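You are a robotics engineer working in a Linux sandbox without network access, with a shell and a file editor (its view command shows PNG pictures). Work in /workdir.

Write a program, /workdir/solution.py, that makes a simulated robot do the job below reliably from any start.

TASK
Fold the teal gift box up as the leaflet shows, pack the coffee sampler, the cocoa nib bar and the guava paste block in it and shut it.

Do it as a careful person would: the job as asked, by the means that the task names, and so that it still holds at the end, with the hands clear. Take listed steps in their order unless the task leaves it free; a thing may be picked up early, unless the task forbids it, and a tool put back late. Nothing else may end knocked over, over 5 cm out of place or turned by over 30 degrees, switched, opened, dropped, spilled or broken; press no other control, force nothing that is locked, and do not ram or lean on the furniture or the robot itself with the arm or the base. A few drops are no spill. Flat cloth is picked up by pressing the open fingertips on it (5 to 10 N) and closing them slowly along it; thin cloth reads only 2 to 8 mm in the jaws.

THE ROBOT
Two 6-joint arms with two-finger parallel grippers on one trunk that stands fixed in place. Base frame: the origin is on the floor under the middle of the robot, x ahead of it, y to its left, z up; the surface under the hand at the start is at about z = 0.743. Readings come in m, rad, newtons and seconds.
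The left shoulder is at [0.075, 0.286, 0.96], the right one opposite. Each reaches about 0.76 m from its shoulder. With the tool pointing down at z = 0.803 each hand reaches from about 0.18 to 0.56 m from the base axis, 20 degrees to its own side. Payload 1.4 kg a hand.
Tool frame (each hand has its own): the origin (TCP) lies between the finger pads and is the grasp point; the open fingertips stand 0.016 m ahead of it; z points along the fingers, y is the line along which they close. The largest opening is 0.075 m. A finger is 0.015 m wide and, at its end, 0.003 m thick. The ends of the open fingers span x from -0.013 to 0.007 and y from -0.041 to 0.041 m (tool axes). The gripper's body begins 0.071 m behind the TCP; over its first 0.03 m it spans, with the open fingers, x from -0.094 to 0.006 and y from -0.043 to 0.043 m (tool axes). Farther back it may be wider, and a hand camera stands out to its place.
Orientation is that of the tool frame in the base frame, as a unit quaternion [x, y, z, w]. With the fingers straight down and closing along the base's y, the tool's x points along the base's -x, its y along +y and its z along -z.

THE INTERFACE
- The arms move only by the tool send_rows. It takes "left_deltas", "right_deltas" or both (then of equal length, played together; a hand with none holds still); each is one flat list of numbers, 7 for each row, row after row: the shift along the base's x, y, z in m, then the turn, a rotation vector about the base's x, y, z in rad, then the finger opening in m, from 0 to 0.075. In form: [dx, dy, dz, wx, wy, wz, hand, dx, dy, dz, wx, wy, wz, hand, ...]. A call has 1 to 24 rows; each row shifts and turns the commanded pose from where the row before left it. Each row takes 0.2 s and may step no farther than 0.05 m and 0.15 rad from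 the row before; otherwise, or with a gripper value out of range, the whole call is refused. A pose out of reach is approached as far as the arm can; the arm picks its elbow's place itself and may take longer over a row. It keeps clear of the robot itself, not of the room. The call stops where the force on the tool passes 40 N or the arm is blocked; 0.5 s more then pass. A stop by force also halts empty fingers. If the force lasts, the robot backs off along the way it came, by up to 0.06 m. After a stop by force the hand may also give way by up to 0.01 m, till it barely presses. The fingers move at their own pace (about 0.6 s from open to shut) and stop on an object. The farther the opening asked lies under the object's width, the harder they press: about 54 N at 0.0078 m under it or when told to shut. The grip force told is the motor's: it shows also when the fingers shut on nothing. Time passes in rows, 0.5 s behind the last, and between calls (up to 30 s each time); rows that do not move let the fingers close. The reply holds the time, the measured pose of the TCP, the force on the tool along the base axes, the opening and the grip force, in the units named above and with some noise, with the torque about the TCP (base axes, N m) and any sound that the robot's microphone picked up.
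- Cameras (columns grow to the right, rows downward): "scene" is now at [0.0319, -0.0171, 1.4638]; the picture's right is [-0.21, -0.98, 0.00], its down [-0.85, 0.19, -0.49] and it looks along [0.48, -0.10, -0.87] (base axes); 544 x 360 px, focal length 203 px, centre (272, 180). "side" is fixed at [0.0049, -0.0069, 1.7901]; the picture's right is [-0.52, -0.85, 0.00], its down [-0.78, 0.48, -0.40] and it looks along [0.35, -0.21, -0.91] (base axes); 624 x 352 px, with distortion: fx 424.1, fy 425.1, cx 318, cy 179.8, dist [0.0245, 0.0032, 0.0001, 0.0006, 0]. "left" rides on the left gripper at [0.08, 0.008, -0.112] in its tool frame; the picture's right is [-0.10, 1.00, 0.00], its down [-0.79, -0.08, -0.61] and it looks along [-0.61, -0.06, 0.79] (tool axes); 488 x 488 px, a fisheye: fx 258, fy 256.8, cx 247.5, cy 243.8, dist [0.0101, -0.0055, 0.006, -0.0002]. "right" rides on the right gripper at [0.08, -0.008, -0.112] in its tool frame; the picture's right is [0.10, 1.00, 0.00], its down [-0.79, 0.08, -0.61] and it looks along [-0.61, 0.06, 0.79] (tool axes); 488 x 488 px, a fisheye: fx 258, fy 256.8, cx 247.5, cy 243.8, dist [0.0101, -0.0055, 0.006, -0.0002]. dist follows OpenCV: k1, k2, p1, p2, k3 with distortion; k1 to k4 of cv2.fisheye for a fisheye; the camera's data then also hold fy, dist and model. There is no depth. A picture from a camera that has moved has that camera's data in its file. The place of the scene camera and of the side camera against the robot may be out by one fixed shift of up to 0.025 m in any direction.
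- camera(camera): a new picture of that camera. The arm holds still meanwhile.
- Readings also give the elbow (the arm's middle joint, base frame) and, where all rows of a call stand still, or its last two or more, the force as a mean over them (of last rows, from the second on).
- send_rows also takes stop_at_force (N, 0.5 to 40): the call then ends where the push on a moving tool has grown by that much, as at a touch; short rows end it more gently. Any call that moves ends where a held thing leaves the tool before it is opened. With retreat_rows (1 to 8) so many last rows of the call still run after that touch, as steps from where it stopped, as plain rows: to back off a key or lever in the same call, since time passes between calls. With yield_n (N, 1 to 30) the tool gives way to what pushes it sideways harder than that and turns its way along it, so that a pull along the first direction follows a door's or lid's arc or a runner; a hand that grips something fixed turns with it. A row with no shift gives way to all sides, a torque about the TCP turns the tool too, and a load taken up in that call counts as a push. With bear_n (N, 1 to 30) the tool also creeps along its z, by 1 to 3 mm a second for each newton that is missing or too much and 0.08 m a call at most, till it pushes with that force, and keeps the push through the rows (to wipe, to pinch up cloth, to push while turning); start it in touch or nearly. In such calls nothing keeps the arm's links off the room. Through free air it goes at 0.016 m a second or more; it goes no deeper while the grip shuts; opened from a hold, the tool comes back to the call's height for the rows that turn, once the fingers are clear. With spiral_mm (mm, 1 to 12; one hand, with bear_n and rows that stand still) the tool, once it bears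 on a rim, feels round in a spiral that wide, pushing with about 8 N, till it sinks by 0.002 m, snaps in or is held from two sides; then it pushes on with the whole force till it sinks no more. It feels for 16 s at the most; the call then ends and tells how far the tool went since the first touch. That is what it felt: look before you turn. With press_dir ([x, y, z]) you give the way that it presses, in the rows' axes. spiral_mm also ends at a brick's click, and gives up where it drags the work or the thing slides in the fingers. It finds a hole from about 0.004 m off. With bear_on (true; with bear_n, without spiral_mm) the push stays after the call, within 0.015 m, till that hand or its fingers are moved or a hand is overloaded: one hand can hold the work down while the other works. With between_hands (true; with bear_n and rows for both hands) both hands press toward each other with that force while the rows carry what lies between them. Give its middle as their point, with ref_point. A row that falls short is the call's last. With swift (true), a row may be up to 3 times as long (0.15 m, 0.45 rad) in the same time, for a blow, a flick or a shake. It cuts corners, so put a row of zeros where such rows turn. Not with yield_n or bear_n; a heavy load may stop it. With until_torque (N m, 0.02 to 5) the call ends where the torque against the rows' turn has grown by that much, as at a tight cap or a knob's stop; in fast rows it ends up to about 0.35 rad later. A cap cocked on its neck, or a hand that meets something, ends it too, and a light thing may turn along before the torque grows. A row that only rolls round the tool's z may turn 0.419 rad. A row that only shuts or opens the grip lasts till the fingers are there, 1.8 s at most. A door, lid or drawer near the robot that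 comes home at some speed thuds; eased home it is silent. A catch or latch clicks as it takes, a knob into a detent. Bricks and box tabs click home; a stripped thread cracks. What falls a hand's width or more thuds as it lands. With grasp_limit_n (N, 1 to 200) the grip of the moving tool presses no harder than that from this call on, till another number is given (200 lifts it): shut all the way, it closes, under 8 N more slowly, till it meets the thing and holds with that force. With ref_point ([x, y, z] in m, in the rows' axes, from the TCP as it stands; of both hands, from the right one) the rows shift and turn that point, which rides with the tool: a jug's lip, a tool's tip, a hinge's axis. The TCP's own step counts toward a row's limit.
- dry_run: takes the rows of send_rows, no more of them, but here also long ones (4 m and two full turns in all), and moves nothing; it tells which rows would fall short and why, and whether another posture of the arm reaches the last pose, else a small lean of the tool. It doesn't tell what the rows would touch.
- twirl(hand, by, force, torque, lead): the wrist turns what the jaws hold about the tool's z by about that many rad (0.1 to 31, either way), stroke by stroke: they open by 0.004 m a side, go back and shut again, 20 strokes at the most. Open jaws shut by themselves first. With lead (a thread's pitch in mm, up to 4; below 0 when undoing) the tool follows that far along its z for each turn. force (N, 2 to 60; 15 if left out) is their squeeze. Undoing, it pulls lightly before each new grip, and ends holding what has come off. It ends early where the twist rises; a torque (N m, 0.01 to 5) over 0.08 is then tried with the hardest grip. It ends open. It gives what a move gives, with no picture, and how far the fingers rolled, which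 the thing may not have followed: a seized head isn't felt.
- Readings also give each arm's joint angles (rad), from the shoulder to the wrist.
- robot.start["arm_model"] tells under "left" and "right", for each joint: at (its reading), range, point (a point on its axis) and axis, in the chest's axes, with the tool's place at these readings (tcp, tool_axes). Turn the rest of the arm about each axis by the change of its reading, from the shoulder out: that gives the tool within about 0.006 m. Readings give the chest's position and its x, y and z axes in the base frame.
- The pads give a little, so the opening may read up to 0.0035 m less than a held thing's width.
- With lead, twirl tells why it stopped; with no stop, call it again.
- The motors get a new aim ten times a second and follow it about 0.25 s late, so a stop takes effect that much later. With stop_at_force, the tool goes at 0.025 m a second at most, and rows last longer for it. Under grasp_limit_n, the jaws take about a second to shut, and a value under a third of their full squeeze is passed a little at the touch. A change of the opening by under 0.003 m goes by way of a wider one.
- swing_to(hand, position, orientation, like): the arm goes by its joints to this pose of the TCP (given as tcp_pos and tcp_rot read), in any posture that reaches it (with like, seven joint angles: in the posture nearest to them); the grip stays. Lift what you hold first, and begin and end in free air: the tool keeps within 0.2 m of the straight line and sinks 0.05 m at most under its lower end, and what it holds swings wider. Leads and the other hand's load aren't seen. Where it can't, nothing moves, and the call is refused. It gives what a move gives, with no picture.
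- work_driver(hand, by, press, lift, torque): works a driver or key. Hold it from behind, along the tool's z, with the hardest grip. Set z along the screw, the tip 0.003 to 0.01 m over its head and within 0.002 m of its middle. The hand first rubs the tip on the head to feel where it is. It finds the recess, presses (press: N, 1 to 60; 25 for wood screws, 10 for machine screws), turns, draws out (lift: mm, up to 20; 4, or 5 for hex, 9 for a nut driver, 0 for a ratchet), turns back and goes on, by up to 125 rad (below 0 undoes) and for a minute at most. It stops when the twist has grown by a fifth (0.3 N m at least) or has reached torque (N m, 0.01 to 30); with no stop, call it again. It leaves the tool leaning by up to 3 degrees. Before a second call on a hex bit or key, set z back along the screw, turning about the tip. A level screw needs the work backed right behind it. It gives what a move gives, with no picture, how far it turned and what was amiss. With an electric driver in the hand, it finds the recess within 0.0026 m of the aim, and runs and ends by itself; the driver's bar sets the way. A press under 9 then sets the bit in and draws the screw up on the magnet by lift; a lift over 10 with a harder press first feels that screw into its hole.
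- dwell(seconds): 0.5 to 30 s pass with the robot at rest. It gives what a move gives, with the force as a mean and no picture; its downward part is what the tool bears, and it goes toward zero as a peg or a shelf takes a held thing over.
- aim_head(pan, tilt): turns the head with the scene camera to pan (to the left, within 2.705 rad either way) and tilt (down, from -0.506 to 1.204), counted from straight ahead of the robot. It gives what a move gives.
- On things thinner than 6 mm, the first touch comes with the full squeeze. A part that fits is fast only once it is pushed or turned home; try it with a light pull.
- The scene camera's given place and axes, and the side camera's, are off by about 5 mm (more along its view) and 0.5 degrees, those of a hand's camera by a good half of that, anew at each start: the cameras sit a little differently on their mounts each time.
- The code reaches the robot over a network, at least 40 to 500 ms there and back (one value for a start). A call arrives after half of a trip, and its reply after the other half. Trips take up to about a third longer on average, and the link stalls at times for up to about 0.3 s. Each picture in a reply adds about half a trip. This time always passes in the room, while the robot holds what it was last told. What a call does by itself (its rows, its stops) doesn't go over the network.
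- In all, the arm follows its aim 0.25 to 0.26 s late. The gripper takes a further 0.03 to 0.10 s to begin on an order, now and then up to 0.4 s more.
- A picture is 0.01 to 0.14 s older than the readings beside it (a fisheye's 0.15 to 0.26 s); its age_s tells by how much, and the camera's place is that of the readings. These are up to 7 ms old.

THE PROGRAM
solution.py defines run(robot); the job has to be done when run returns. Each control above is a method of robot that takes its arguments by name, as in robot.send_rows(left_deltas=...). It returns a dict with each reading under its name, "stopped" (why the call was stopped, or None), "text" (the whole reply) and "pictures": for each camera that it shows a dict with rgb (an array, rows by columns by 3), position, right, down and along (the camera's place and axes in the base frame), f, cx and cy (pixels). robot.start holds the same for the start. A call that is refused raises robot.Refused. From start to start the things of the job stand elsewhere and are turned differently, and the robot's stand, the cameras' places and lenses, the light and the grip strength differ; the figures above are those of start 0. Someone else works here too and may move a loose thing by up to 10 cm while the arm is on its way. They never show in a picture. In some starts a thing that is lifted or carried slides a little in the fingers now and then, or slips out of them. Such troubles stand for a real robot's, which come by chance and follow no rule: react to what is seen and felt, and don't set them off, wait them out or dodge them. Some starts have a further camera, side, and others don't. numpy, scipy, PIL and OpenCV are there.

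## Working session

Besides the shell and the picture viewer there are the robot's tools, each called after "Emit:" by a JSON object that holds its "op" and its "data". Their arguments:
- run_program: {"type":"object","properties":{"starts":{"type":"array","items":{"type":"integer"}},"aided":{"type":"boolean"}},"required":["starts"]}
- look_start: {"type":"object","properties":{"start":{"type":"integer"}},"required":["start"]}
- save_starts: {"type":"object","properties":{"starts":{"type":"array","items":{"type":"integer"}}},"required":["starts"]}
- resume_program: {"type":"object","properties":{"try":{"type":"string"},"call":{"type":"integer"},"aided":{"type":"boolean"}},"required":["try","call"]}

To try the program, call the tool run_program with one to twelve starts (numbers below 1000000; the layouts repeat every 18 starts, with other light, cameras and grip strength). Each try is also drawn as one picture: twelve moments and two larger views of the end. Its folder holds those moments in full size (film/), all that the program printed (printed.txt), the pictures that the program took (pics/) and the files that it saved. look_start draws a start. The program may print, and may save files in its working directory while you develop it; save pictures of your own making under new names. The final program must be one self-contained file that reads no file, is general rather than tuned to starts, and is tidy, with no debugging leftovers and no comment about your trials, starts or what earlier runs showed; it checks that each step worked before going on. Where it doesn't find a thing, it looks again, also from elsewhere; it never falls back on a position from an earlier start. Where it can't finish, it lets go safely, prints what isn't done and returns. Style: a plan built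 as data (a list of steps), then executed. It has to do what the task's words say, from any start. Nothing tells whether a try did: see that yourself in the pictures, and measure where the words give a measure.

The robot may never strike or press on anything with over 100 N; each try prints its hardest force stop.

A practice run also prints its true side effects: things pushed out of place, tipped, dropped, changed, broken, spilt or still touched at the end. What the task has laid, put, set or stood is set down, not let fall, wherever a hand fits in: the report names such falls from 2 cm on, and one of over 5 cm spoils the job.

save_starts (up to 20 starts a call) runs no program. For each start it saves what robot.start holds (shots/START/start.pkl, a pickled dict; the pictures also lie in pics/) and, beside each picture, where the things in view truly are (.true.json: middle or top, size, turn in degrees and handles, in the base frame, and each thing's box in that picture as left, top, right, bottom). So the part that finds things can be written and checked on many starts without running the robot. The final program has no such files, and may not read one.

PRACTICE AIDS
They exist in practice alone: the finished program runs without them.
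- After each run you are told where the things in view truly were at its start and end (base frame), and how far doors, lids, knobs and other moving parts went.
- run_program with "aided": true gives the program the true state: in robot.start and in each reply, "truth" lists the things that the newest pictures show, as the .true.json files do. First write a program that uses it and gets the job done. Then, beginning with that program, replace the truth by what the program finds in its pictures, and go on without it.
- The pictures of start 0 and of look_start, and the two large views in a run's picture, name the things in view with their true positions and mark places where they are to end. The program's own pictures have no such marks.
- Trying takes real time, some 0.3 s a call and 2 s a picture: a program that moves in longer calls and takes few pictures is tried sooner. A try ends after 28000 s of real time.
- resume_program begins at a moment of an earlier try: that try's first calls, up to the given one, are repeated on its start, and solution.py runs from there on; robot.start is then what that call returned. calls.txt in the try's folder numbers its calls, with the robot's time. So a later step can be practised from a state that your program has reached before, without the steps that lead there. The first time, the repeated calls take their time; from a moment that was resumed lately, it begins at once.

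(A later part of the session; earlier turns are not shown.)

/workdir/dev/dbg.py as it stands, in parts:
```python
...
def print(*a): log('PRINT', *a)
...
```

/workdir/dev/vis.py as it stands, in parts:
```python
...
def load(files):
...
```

```bash
cd /workdir/dev; cat > v2.py <<'E'
import pickle,glob,cv2,numpy as np,sys
ims=[]
for r in sys.argv[1:]:
  for f in sorted(glob.glob(f'../runs/{r}/shot*square*'))[:1]:
    d=pickle.load(open(f,'rb')); im=d['pictures']['scene']['rgb'][120:280,170:370]
    ims.append(cv2.resize(np.uint8(im),None,fx=4,fy=4,interpolation=cv2.INTER_CUBIC))
cv2.imwrite('../pics/a.png',np.vstack([np.hstack(ims[i:i+2]) for i in range(0,len(ims),2)])[...,::-1])
E
python3 v2.py 075_start72 075_start86 075_start87 075_start74; cd ../runs; for s in 86 87 88 74; do echo "### $s"; awk '/^== 11a/,/^== 18b/' 075_start$s/log.txt | grep -E 'look|ear |square|back off|over|==' | sed -E 's/\([0-9]+, 0[.0-9]+, [0-9]+\)//' | cut -c1-150 | head -34; done
```

```text
### 86
== 11a fold the back wall up call 351 t=731
  370 over r[137  24  27] g3 F[ 3  1 13] box[405  -5 -92] tilt3 z0.747 RO=0
 look  [408.  -3. -90.] err[-2.5  1.5 -0.2] front=83 back=78 lid=3 LFE=-3(-6) RFE=-4(-6) RO=-1(-4)
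== 12a fold the left back ear in call 378 t=807
 look  [412.  -3. -91.] err[-0.1 -0.5 -0.4] back=66(67) LBE=94(90)
== 13a fold the right back ear in call 403 t=875
 look  [416.  -5. -90.] err[ 0.3  1.3 -0. ] RBE=87(86)
== 14a fold the left front ear in call 428 t=943
 look  [415.  -6. -91.] err[-0.5  0.1 -0.4] front=88(86) LFE=98(97) LBE=94(89)
== 15a fold the right front ear in call 451 t=1004
 look  [412.  -4. -91.] err[0.1 1.7 0.3] LBE=95(89) RFE=89(89)
== 16a crease the left side flap call 475 t=1066
 look  [411.  -6. -91.] err[-0.5  0.6 -0.2] LFE=93(97) LO=50(50)
== 17a crease the right side flap call 499 t=1124
 look  [413.  -7. -91.] err[ 0.8  1.1 -0.3] RFE=85(89) RO=47(47) RI=27(26)
== 18a roll the right side wall over the ears call 523 t=1184
  540 ear l[93 37 42] g2 F[-5 -7  3] box[419  -8 -91] 
  545 square l[94 28 32] g2 F[ 1  0 13] box[420  -8 -91] back=82 front=92
  546 square r[ 42 -57  38] g2 F[ 2 -9  6] box[420  -8 -91] 
  551 back off r[ 40 -60  39] g2 F[-4  7  1] box[419  -9 -92] front=89
 look  [407.  -7. -90.] err[ 0.5  0.8 -0.1] back=79 LO=43(39) LI=13(19) RBE=89(84) RO=40(40) RT=37(35) RI=56(58)
== 18b roll the right side wall over the ears call 595 t=1330
### 87
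== 11a fold the back wall up call 294 t=581
  312 over r[135  24  27] g32 F[6 2 7] box[410 -10 -91] tilt1 z0.747 LBE=-3 LW=13 RBE=-3
 look  [401. -10. -86.] err[-0.8 -0.3 -0.1] front=76 back=79 lid=-0 LFE=-5(-6) RFE=-6(-6) RO=-0(0)
== 12a fold the left back ear in call 320 t=647
 look  [402. -11. -86.] err[-0.4 -1.3  0.1] back=64(65) LBE=90(86)
== 13a fold the right back ear in call 345 t=708
 look  [403. -10. -86.] err[-0.8  1.   0.1] RBE=87(85)
== 14a fold the left front ear in call 368 t=766
 look  [401. -12. -87.] err[-0.1 -1.5  0.7] front=88(85) LFE=95(94)
== 15a fold the right front ear in call 391 t=820
 look  [403.  -9. -87.] err[-0.4  0.9  0.7] RFE=98(100)
== 16a crease the left side flap call 416 t=875
 look  [403. -11. -87.] err[ 0.9 -1.   0.2] front=83(83) LFE=91(94) LO=47(47) LI=27(26)
== 17a crease the right side flap call 437 t=924
 look  [402.  -9. -87.] err[0.3 0.7 0.6] RFE=103(100) RO=49(48) RI=16(17)
== 18a roll the right side wall over the ears call 458 t=972
  474 ear l[95 35 38] g2 F[ 0 -2  3] box[409 -12 -86] LBE=89
  479 square l[93 25 28] g2 F[ 1  0 16] box[410 -12 -86] back=81 front=92
  480 square r[ 44 -59  37] g3 F[  2 -12   7] box[410 -12 -86] 
  485 back off r[ 44 -61  38] g2 F[-3  5  6] box[408 -14 -87] 
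 look  [386.   1. -80.] err[0.9 0.3 0.1] front=88(86) back=78(82) LO=40(38) LT=-4(1) RFE=102(90) RO=41(40) RT=39(28) RI=46(58)
== 18b roll the right side wall over the ears call 529 t=1096
### 88
== 11a fold the back wall up call 237 t=475
  255 over r[133  20  26] g3 F[ 1 -1 15] box[394   0 -91] tilt3 z0.748 
 look  [405.  -1. -90.] err[-2.  -1.3 -0.4] front=85 back=78 lid=2 LFE=-7(-8) LO=0(0) RFE=-5(-9)
== 12a fold the left back ear in call 263 t=540
 look  [408.   0. -90.] err[ 0.4 -1.2 -0. ] back=65(66) LBE=89(86) RFE=-9(-9)
== 13a fold the right back ear in call 287 t=598
 look  [408.   2. -90.] err[0.6 0.  0. ] back=62(62) RBE=89(86)
== 14a fold the left front ear in call 312 t=658
 look  [408.  -0. -90.] err[ 0.1 -1.9  0. ] LFE=94(92)
== 15a fold the right front ear in call 337 t=712
 look  [406.   2. -90.] err[ 1.1 -0.  -0. ] RFE=93(92)
== 16a crease the left side flap call 359 t=764
 look  [409.  -1. -90.] err[ 0.6 -1.7 -0.2] LO=45(45) LI=29(27)
== 17a crease the right side flap call 384 t=815
 look  [410.  -0. -90.] err[1.  0.3 0.7] RO=49(47) RI=15(15)
== 18a roll the right side wall over the ears call 407 t=864
  424 ear l[92 36 39] g2 F[-1  1  3] box[413   3 -89] LBE=89
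  429 square l[95 25 29] g2 F[2 3 9] box[415   5 -88] front=92 LFE=88
  430 square r[ 42 -56  37] g2 F[ 3 -7  7] box[415   5 -88] 
  433 back off r[ 41 -60  38] g3 F[0 2 6] box[413   4 -89] front=88
 look  [415.  14. -86.] err[-0.8 -2.2  0.1] front=89(86) back=82(84) LO=42(35) LT=-4(1) RO=90(90) RT=90(83) RI=90(96)
== 19a roll the left side wall over the ears call 477 t=985
 look  [418.  12. -87.] err[ 0.9 -1.6  0.1] front=93(91) LO=90(90) LT=90(90) LI=90(90) RT=90(83) RI=90(97)
== 20a pack the coffee sampler call 511 t=1050
 look  [417.  12. -87.] err[ 0.3 -1.2 -0. ] tuck=-2(-0) RT=90(83) RI=90(97)
== 20b pack the coffee sampler call 541 t=1089
  566 over -6 l[43  0 79] g46 F[-2 -5 -3] box[418  16 -86] 
 look  [417.  12. -87.] err[ 0.5 -1.2 -0.1] RT=90(83) RI=90(97)
== 21a pack the cocoa nib bar call 579 t=1139
  597 over 0 l[-14  -1  71] g39 F[ 0 -1 -2] box[418  16 -86] 
 look  [417.  13. -87.] err[ 0.1 -1.1  0. ] RT=90(83) RI=90(97)
== 22a pack the guava paste block call 610 t=1182
  631 over -2 r[51  0 76] g42 F[ 0 -2  2] box[403  19 -94] 
 look  [409.  10. -90.] err[-0.5 -0.1 -0.2] RT=90(83) RI=90(97)
### 74
== 11a fold the back wall up call 309 t=587
  328 over r[135  24  30] g3 F[ 3 -1 14] box[397  -3 -92] tilt4 z0.748 LFE=-4 RO=0
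 look  [406.  -1. -90.] err[-1.7  1.6  0.6] front=83 back=79 RO=-1(-0)
== 12a fold the left back ear in call 336 t=652
 look  [408.  -2. -90.] err[ 0.3 -0.3  0.7] back=66(67) LBE=91(87)
== 13a fold the right back ear in call 360 t=709
 look  [409.  -1. -90.] err[-0.1  1.5  0.6] back=62(63) RBE=91(87)
== 14a fold the left front ear in call 384 t=766
 look  [407.  -4. -91.] err[-0.   0.5  0.1] front=87(84) LFE=93(92)
== 15a fold the right front ear in call 407 t=817
 look  [405.  -2. -91.] err[0.6 1.5 0.4] RFE=89(92)
== 16a crease the left side flap call 429 t=868
 look  [407.  -1. -91.] err[-0.2 -0.5  0.2] LFE=85(92) LO=49(48)
== 17a crease the right side flap call 449 t=913
 look  [406.   1. -91.] err[-0.3  1.9  0.3] LFE=85(92) RO=49(48)
== 18a roll the right side wall over the ears call 471 t=962
  485 ear l[93 37 41] g2 F[0 0 2] box[407   1 -91] LT=1
  490 square l[93 24 28] g2 F[ 0  1 10] box[407   1 -91] front=92 LBE=90
  491 square r[ 42 -55  40] g3 F[  5 -10   8] box[407   1 -91] 
  496 back off r[ 42 -57  41] g3 F[-3  6 -2] box[408   1 -90] back=85 front=86
 look  [419.  16. -83.] err[-1.2  1.3 -0.3] back=85 LO=41(37) RO=90(90) RT=90(80) RI=90(99)
== 19a roll the left side wall over the ears call 522 t=1054
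 look  [425.  17. -85.] err[-1.   1.8  0.2] front=91 LFE=90(90) LO=90(90) LT=90(91) LI=90(88) RT=90(81) RI=90(98)
== 20a pack the coffee sampler call 559 t=1120
  578 over 0 l[42  1 81] g46 F[-2 -2 -4] box[424  16 -85] 
 look  [425.  16. -85.] err[-1.   1.1  0.3] RT=90(81) RI=90(98)
== 21a pack the cocoa nib bar call 591 t=1162
  609 over 2 l[-16   1  73] g39 F[-6 -6 -2] box[424  16 -85] 
 look  [425.  16. -85.] err[-1.2  1.4  0.3] RT=90(81) RI=90(98)
== 22a pack the guava paste block call 624 t=1204
  642 over 3 r[51  2 78] g42 F[-2  3  0] box[424  16 -85] 
 look  [425.  16. -85.] err[-1.5  1.3  0.4] RT=90(81) RI=90(98)
== 23a fold the tuck call 654 t=1243
 look  [347.   1. -89.] err[ 0.3  2.  -0.2] RT=90(81) RI=90(98)
```

View /workdir/pics/a.png

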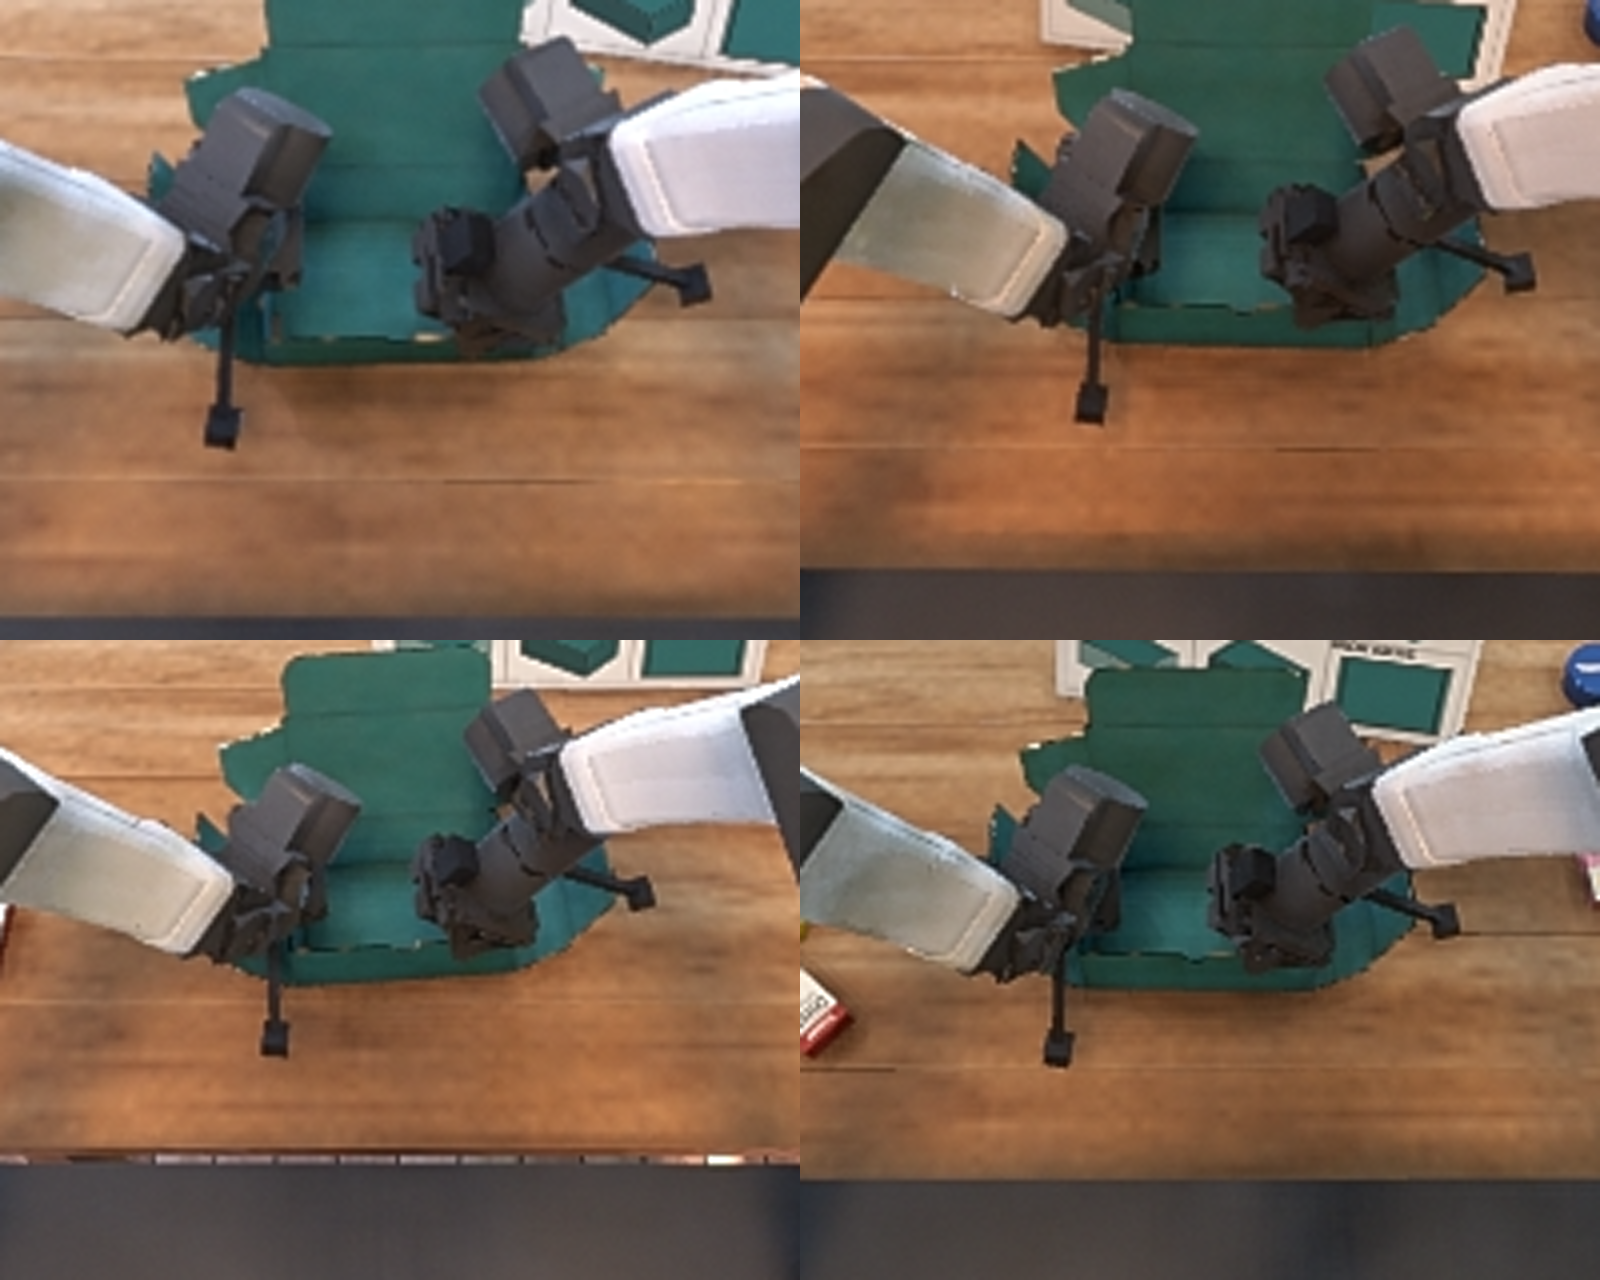

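```bash
cd /workdir/runs; grep -E 'back=1[0-9][0-9]' 0[5-7]*/log.txt | cut -c1-170 | head; echo; grep -h -E ' over r\[1[23]' 07[45]*/log.txt | cut -c1-150; echo; for s in 74 86; do awk '/^== 11a/,/^== 14a/' 075_start$s/log.txt | cut -c1-170; done; python3 - <<'E'
import pickle,glob
for f in sorted(glob.glob('075_start74/shot*_1[123]a*')):
    d=pickle.load(open(f,'rb')); print(f,[(t['name'][14:],t.get('now')) for t in d['truth'] if 'back' in t['name'] or 'lid' in t['name']])
print([t for t in d['truth'] if 'back' in t['name']])
E
```

```text
  262 over r[133  26  33] g4 F[ 2 -2 14] box[406  -5 -91] tilt3 z0.747 LBE=-3
  376 over r[133  24  30] g4 F[3 1 9] box[389  -4 -91] tilt3 z0.748 LBE=-3 LFE=-1 RBE=-3
  318 over r[133  25  32] g3 F[ 5 -1 15] box[409  -6 -91] tilt3 z0.747 LBE=-3
  324 over r[133  28  36] g4 F[ 3  1 11] box[413  -9 -90] tilt2 z0.747 LBE=-3 RBE=-2
  285 over r[133  25  31] g4 F[ 3  1 12] box[413  -1 -91] tilt2 z0.747 LFE=-1 RBE=-2
  405 over r[135  22  31] g4 F[ 4  0 10] box[398  -8 -93] tilt3 z0.748 LBE=-2 LW=3
  323 over r[134  25  31] g3 F[ 5 -1 14] box[412  -2 -92] tilt2 z0.747 RBE=-2 RW=2
  319 over r[134  23  28] g32 F[ 4  1 10] box[407  -6 -92] tilt2 z0.747 LBE=-3 LW=11 RBE=-3 RO=0
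  319 over r[131  25  32] g3 F[ 4  0 12] box[415  -3 -90] tilt2 z0.747 LBE=-3 LW=3 RBE=-2
  272 over r[134  28  31] g33 F[3 1 6] box[395 -11 -90] tilt3 z0.75 LBE=-5 LO=3 RBE=-5 RO=-9
  333 over r[133  24  31] g3 F[ 4 -2 12] box[400  -1 -91] tilt3 z0.748 LBE=-3 RBE=-2
  280 over r[136  26  30] g4 F[ 1  0 11] box[406  -8 -92] tilt2 z0.746 LBE=-4 RBE=-4 RW=-0
  298 over r[132  26  32] g4 F[ 4  1 12] box[416  -3 -91] tilt3 z0.747 LBE=-3 LFE=-1 RBE=-2
  328 over r[135  24  30] g3 F[ 3 -1 14] box[397  -3 -92] tilt4 z0.748 LFE=-4 RO=0
  298 over r[134  23  31] g4 F[ 3  0 12] box[398  -4 -91] tilt3 z0.747 LBE=-3 RBE=-3
  281 over r[136  24  25] g32 F[3 1 6] box[409  -9 -93] tilt1 z0.746 LFE=-1 LW=11 RBE=-2
  336 over r[137  23  24] g33 F[4 1 5] box[394 -13 -92] tilt1 z0.746 RBE=-3 RO=-3
  320 over r[132  26  33] g4 F[ 5  0 14] box[420   3 -91] tilt2 z0.747 RBE=-2
  378 over r[135  24  30] g32 F[ 6  1 12] box[404  -7 -91] tilt3 z0.747 RBE=-3
  427 over r[134  20  26] g2 F[ 4 -3 11] box[393   1 -91] tilt3 z0.748 RBE=-2
  370 over r[137  24  27] g3 F[ 3  1 13] box[405  -5 -92] tilt3 z0.747 RO=0
  312 over r[135  24  27] g32 F[6 2 7] box[410 -10 -91] tilt1 z0.747 LBE=-3 LW=13 RBE=-3
  255 over r[133  20  26] g3 F[ 1 -1 15] box[394   0 -91] tilt3 z0.748 

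== 11a fold the back wall up call 309 t=587
  316 land r[115  58   2] g75 F[ 1 -3  8] box[325  -1 -91] tilt19 z0.765 RBE=6
  317 shut 63 r[114  62   0] g57 F[ 2 -3  8] box[323  -1 -91] tilt4 z0.749 back=18
  318 risen 52 r[115  59   4] g56 F[ 0  6 10] box[320  -2 -90] back=68
  320 take 68 l[133  72  40] g2 F[-1  0  0] box[320  -2 -90] 
  326 both r[133  61  42] g2 F[1 1 2] box[322  -3 -91] tilt3 z0.749 RBE=0 RO=-3
  328 over r[135  24  30] g3 F[ 3 -1 14] box[397  -3 -92] tilt4 z0.748 LFE=-4 RO=0
 look (550, 0.92, 2210) [406.  -1. -90.] err[-1.7  1.6  0.6] front=83 back=79 RO=-1(-0)
== 12a fold the left back ear in call 336 t=652
  342 back top l[114  27  34] g0 F[-3  7 -4] box[405   0 -91] back=80 front=79 LBE=69
  351 back top l[57 49 31] g0 F[ 2  0 -2] box[405   0 -91] back=67 LBE=149
 look (573, 0.91, 2364) [408.  -2. -90.] err[ 0.3 -0.3  0.7] back=66(67) LBE=91(87)
== 13a fold the right back ear in call 360 t=709
  366 back top r[114  35  40] g0 F[ 2  6 -3] box[407  -1 -91] back=70 LBE=87 RBE=68
  375 back top r[58 53 32] g0 F[-2  2 -1] box[407  -1 -91] back=62 RBE=148
 look (584, 0.92, 2419) [409.  -1. -90.] err[-0.1  1.5  0.6] back=62(63) RBE=91(87)
== 14a fold the left front ear in call 384 t=766
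== 11a fold the back wall up call 351 t=731
  358 land r[120  53   2] g75 F[0 1 9] box[335 -12 -92] tilt12 z0.757 back=20 RBE=3
  359 shut 64 r[117  60   0] g58 F[ 1 -2 10] box[334 -13 -91] tilt1 z0.746 
  360 risen 52 r[115  57   1] g55 F[-1  4 10] box[331 -13 -91] back=72
  362 take 67 l[131  76  38] g3 F[-2  2  0] box[334 -13 -93] 
  368 both r[134  60  41] g2 F[1 0 2] box[335 -16 -93] tilt3 z0.749 RBE=-1 RO=-4
  370 over r[137  24  27] g3 F[ 3  1 13] box[405  -5 -92] tilt3 z0.747 RO=0
 look (435, 0.85, 2183) [408.  -3. -90.] err[-2.5  1.5 -0.2] front=83 back=78 lid=3 LFE=-3(-6) RFE=-4(-6) RO=-1(-4)
== 12a fold the left back ear in call 378 t=807
  385 back top l[113  27  37] g0 F[ 2  5 -4] box[415  -2 -90] back=79 front=80 LBE=73
  394 back top l[56 53 29] g0 F[2 1 0] box[415  -2 -90] back=67 LBE=152
 look (571, 0.92, 2396) [412.  -3. -91.] err[-0.1 -0.5 -0.4] back=66(67) LBE=94(90)
== 13a fold the right back ear in call 403 t=875
  410 back top r[114  36  43] g0 F[ 2 -3 -1] box[419  -6 -90] back=71 LBE=89 RBE=72
  419 back top r[58 48 28] g0 F[ 2 -2  1] box[419  -6 -90] back=66 RBE=148
 look (550, 0.92, 2343) [416.  -5. -90.] err[ 0.3  1.3 -0. ] RBE=87(86)
== 14a fold the left front ear in call 428 t=943
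075_start74/shot074_11a_left.pkl [('right lid wing', -0.2), ('left lid wing', 1.1), ('right back ear', 2.7), ('left back ear', 0.9)]
075_start74/shot075_11a_right.pkl [('right lid wing', -0.2), ('left lid wing', 1.1), ('right back ear', 2.7), ('left back ear', 0.9)]
075_start74/shot076_11a_scene.pkl [('right lid wing', -0.2), ('left lid wing', 1.1), ('right back ear', 2.7)]
075_start74/shot077_12a_left.pkl [('left lid wing', 1.1), ('right lid wing', -0.1), ('left back ear', 86.9), ('right back ear', 2.8)]
075_start74/shot078_12a_right.pkl [('left lid wing', 1.1), ('right lid wing', -0.1), ('left back ear', 86.9), ('right back ear', 2.8)]
075_start74/shot079_12a_scene.pkl [('left lid wing', 1.1), ('right lid wing', -0.1), ('right back ear', 2.8)]
075_start74/shot080_13a_left.pkl [('left lid wing', 1.1), ('right lid wing', -0.1), ('right back ear', 87.2), ('left back ear', 86.9)]
075_start74/shot081_13a_right.pkl [('left lid wing', 1.1), ('right lid wing', -0.1), ('right back ear', 87.2), ('left back ear', 86.9)]
075_start74/shot082_13a_scene.pkl [('left lid wing', 1.1), ('right lid wing', -0.1), ('left back ear', 86.9)]
[{'name': 'teal gift box left back ear', 'centre': [0.459, 0.094, 0.785], 'handles': [[0.438, 0.096, 0.791]], 'moves': 'turns', 'axis': [0.46, -0.01, 0.89], 'pivot': [0.484, 0.093, 0.774], 'now': 86.9, 'shut_open': [90.0, 0.0]}]
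```

```bash
cd /workdir/runs; for s in 83 75; do echo "### $s"; awk '/^== 22a/,/^== 24a/' 075_start$s/log.txt | cut -c1-170; done; grep -h ' lid l\[' 07[45]*/log.txt; echo '### 85'; awk '/^== 9a/,/^== 10a/' 075_start85/log.txt | cut -c1-200; echo '### 80';  awk '/^== 20a/,/^== 21a/' 075_start80/log.txt | cut -c1-170
```

```text
### 83
== 22a pack the guava paste block call 623 t=1280
  !624 t=1280 every row is in reach
  !625 t=1280 every row is in reach
  spot guava 0.94 [ 380. -443.   90.] true[ 387 -442    8   91]
  633 grip r[447 -37   3] g42 F[1 3 0] box[431   5 -91] 
  641 over -2 r[52  0 78] g42 F[-5  5 -2] box[431   5 -91] 
  645 down r[49  4  9] g42 F[-4  4  0] box[431   5 -91] 
  spot guava 0.9 [425. -50.  87.] true[439 -49  11  86]
 look (316, 0.85, 830) [421.   1. -91.] err[-0.5 -0.6  0.4] RT=90(84)
== 23a fold the tuck call 655 t=1325
-- bring [347.   0. -90.]
  662 front wall r[ 43 -62  41] g3 F[0 1 0] box[431   4 -91] 
 look (350, 0.86, 874) [350.  -1. -90.] err[ 0.7 -2.   0.1] RT=90(84)
  678 lid l[ 59  74 145] g33 F[0 1 5] box[363   7 -93] LW=-5 lid=-4
PRINT   trouble: the hand missed the lid
TROUBLE Trouble('the hand missed the lid') []
  678 exc l[ 59  74 145] g33 F[0 1 5] box[363   7 -93] 
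  679 exc r[300 -19 168] g75 F[ 0 -3  0] box[363   7 -93] 
 look (332, 0.85, 905) [354.   3. -93.] err[ 0.7 -1.9  0.3] RT=90(84)
== 23b fold the tuck call 696 t=1394
  704 lid l[ 57  73 142] g33 F[-2  3  3] box[369   9 -96] 
PRINT   trouble: the hand missed the lid
TROUBLE Trouble('the hand missed the lid') []
  704 exc l[ 57  73 142] g33 F[-2  3  3] box[369   9 -96] 
  705 exc r[305  -4 168] g75 F[-1 -4 -2] box[369   9 -96] 
 look (332, 0.84, 852) [359.   6. -97.] err[-0.5 -0.5 -0.1] RT=90(84)
== 23c fold the tuck call 722 t=1438
-- bring [347.   0. -90.]
  728 front wall l[ 43 -60  39] g2 F[0 1 4] box[370   9 -96] 
 look (349, 0.88, 897) [350.   1. -90.] err[-0.1  0.   0.7] RT=90(84)
  744 lid l[ 58  73 143] g2 F[-2  3  5] box[360   4 -89] LW=-1 lid=-1
  754 top r[ 19  38 165] g0 F[ 4 -5  1] box[361   4 -91] tuck=124
 look (366, 0.88, 1025) [350.   1. -90.] err[-0.  -0.3  0.6] tuck=71(74) RT=90(84) RI=90(95)
== 24a start the wings call 766 t=1529
### 75
== 22a pack the guava paste block call 602 t=1125
  !603 t=1125 every row is in reach
  !604 t=1125 every row is in reach
  spot guava 0.93 [ 325. -469.  153.] true[ 321 -471    8  154]
  613 grip r[464 -74   4] g42 F[-2 -3  1] box[414  -6 -91] 
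  620 over 4 r[52  0 77] g42 F[ 4 -3 -1] box[414  -6 -91] 
  624 down r[51  2 13] g41 F[ 4 -3  3] box[414  -6 -91] 
  spot guava 0.89 [412. -58. 264.] true[416 -61  11 -95]
 look (364, 0.87, 1217) [413.  -3. -91.] err[-2.  -1.5  0. ] 
== 23a fold the tuck call 634 t=1171
-- bring [347.   0. -90.]
  641 front wall r[ 42 -60  39] g2 F[1 0 3] box[412  -6 -91] 
 look (322, 0.8, 1211) [349.  -3. -91.] err[-1.1 -3.2  0.3] 
  655 lid l[ 59  74 144] g33 F[0 0 5] box[353  -2 -93] LW=-4
PRINT   trouble: the hand missed the lid
TROUBLE Trouble('the hand missed the lid') []
  655 exc l[ 59  74 144] g33 F[0 0 5] box[353  -2 -93] 
  656 exc r[293 -18 169] g75 F[ 0 -3 -1] box[353  -2 -93] 
 look (377, 0.87, 1240) [353.   2. -93.] err[-1.1 -0.2 -0.2] 
== 23b fold the tuck call 673 t=1230
  681 lid l[ 58  74 144] g2 F[ 0 -4  4] box[352  -3 -93] LW=-1
  691 top r[ 21  38 165] g0 F[ 1 -1  3] box[352  -3 -95] tuck=127
 look (396, 0.86, 1284) [352.   1. -94.] err[-2.   0.9  0.4] tuck=72(76)
== 24a start the wings call 703 t=1292
  605 lid l[ 57  71 146] g2 F[ 0 -1  2] box[352   0 -91] 
  733 lid l[ 59  71 142] g2 F[ 0 -1  2] box[335  -3 -91] 
  764 lid l[ 58  68 143] g2 F[ 2 -3  1] box[341  -2 -89] tuck=62
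  652 lid l[ 60  76 146] g2 F[0 0 0] box[355   1 -89] 
  664 lid l[ 59  73 146] g2 F[-1  3 -1] box[356   1 -90] 
  627 lid l[ 59  73 145] g2 F[ 1 -2  3] box[360   4 -89] 
  683 lid l[ 58  71 149] g2 F[0 3 0] box[359   2 -89] 
  687 lid l[ 59  73 143] g2 F[-1  0  4] box[348   1 -89] 
  646 lid l[ 57  75 144] g2 F[-2  3  0] box[360  -2 -89] 
  677 lid l[ 58  70 144] g2 F[-3  4  2] box[343  -1 -89] 
  655 lid l[ 59  74 144] g33 F[0 0 5] box[353  -2 -93] LW=-4
  681 lid l[ 58  74 144] g2 F[ 0 -4  4] box[352  -3 -93] LW=-1
  653 lid l[ 58  73 144] g2 F[0 2 0] box[356  -3 -89] 
  694 lid l[ 57  73 143] g2 F[-2  1  5] box[347  -1 -91] 
  678 lid l[ 59  74 145] g33 F[0 1 5] box[363   7 -93] LW=-5 lid=-4
  704 lid l[ 57  73 142] g33 F[-2  3  3] box[369   9 -96] 
  744 lid l[ 58  73 143] g2 F[-2  3  5] box[360   4 -89] LW=-1 lid=-1
  771 lid l[ 58  74 142] g2 F[-1  3  3] box[347   1 -88] 
  843 lid l[ 58  72 143] g2 F[-2  1  4] box[351  -1 -90] 
  749 lid l[ 58  74 144] g2 F[0 0 7] box[353  -1 -91] 
  664 lid l[ 58  73 145] g2 F[ 0 -1  6] box[351   0 -90] 
### 85
== 9a start the front wall call 303 t=503
-- bring [372.   0. -90.]
 look (740, 0.95, 2816) [376.  -1. -90.] err[ 0.8 -1.3  0.1] 
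  322 land l[ 62 -55   1] g75 F[ 1  0 15] box[374   1 -90] back=23
  323 shut 71 l[ 62 -56   1] g70 F[-1 -2 19] box[374   0 -90] 
  324 risen 34 l[ 61 -57   3] g56 F[1 1 8] box[375   0 -90] front=9
 look (737, 0.95, 2799) [377.  -0. -90.] err[0.8 0.4 0.2] front=8(9)
== 9b start the front wall call 332 t=561
  337 land l[ 60 -55   1] g75 F[-1 -1 14] box[375   0 -90] 
  338 shut 70 l[ 61 -54   1] g72 F[-2 -3 17] box[374   0 -90] 
  !339 t=576 stopped in row 7 (left hand): the force on the tool passed its limit at 40 N (the readings are from after the 
PRINT   trouble: stopped in row 7 (left hand): the force on the tool passed its limit at 40 N (the readings are from after the stop); the commanded pose is now the measured one
TROUBLE Blocked('stopped in row 7 (left hand): the force on the tool passed its limit at 40 N (the readings  ['start_front:1241', 'pinch:1207', 'go:776']
  339 exc l[ 61 -90  18] g63 F[3 3 0] box[378   0 -90] front=12
  340 exc r[268 -29 180] g75 F[1 0 0] box[378   0 -90] 
 look (727, 0.94, 2749) [380.  -2. -90.] err[ 1.1 -0.9 -0. ] front=12
== 9c start the front wall call 359 t=602
  363 land l[ 65 -56   1] g75 F[-3 -2 11] box[378   0 -90] 
  364 shut 70 l[ 65 -63   1] g62 F[ 2 -1 16] box[377   0 -90] 
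  365 risen 32 l[ 64 -64   3] g58 F[ -5 -12  11] box[377   0 -90] front=50
 look (715, 0.93, 2754) [379.  -1. -90.] err[0.4 0.4 0.2] front=30(27)
== 9d start the front wall call 373 t=640
  377 land l[ 62 -57   1] g75 F[-2  1  7] box[378  -1 -90] front=27
  378 shut 63 l[ 63 -59   1] g56 F[-2 -5 12] box[376  -1 -90] front=33
  379 risen 32 l[ 62 -62   3] g48 F[ -5 -10  10] box[376  -1 -89] front=71
  !382 t=666 stopped in row 1 (left hand): the held thing left the tool; the commanded pose is now the measured one
 look (710, 0.94, 2720) [381.  -0. -89.] err[0.9 0.4 0.2] front=50
== 10a fold the front wall up call 391 t=679
### 80
== 20a pack the coffee sampler call 506 t=1070
  !507 t=1070 every row is in reach
  !508 t=1070 every row is in reach
  spot coffe 0.9 [378. 377.  90.] true[390 377  10  89]
  516 grip l[382   5   5] g0 F[ 1 -1  2] box[411  -6 -85] LI=88
PRINT   trouble: the hand missed the coffee sampler
TROUBLE Trouble('the hand missed the coffee sampler') ['pack:1077']
  516 exc l[382   5   5] g0 F[ 1 -1  2] box[411  -6 -85] 
  517 exc r[295 -47 167] g75 F[-1  5  0] box[411  -6 -85] 
 look (357, 0.87, 1267) [402.  -3. -85.] err[-0.7  1.4 -0.5] 
== 20b pack the coffee sampler call 534 t=1109
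  !535 t=1109 every row is in reach
  !536 t=1109 every row is in reach
  spot coffe 0.86 [438. 446.  90.] true[451 444  10  89]
  !540 t=1116 every row is in reach
  spot coffe 0.92 [438. 446.  88.] true[451 444  10  89]
  552 grip l[445  74   8] g45 F[ 1 -2  0] box[411  -6 -85] 
  558 over 0 l[42  0 80] g45 F[-4 -2 -2] box[411  -6 -85] 
  560 down l[46  3 15] g45 F[ 0 -1  1] box[411  -6 -85] 
  spot coffe 0.87 [404.  45.  98.] true[416  45  13  97]
 look (364, 0.89, 1129) [402.  -3. -85.] err[-0.5  1.5 -0.5] 
== 21a pack the cocoa nib bar call 570 t=1159
```

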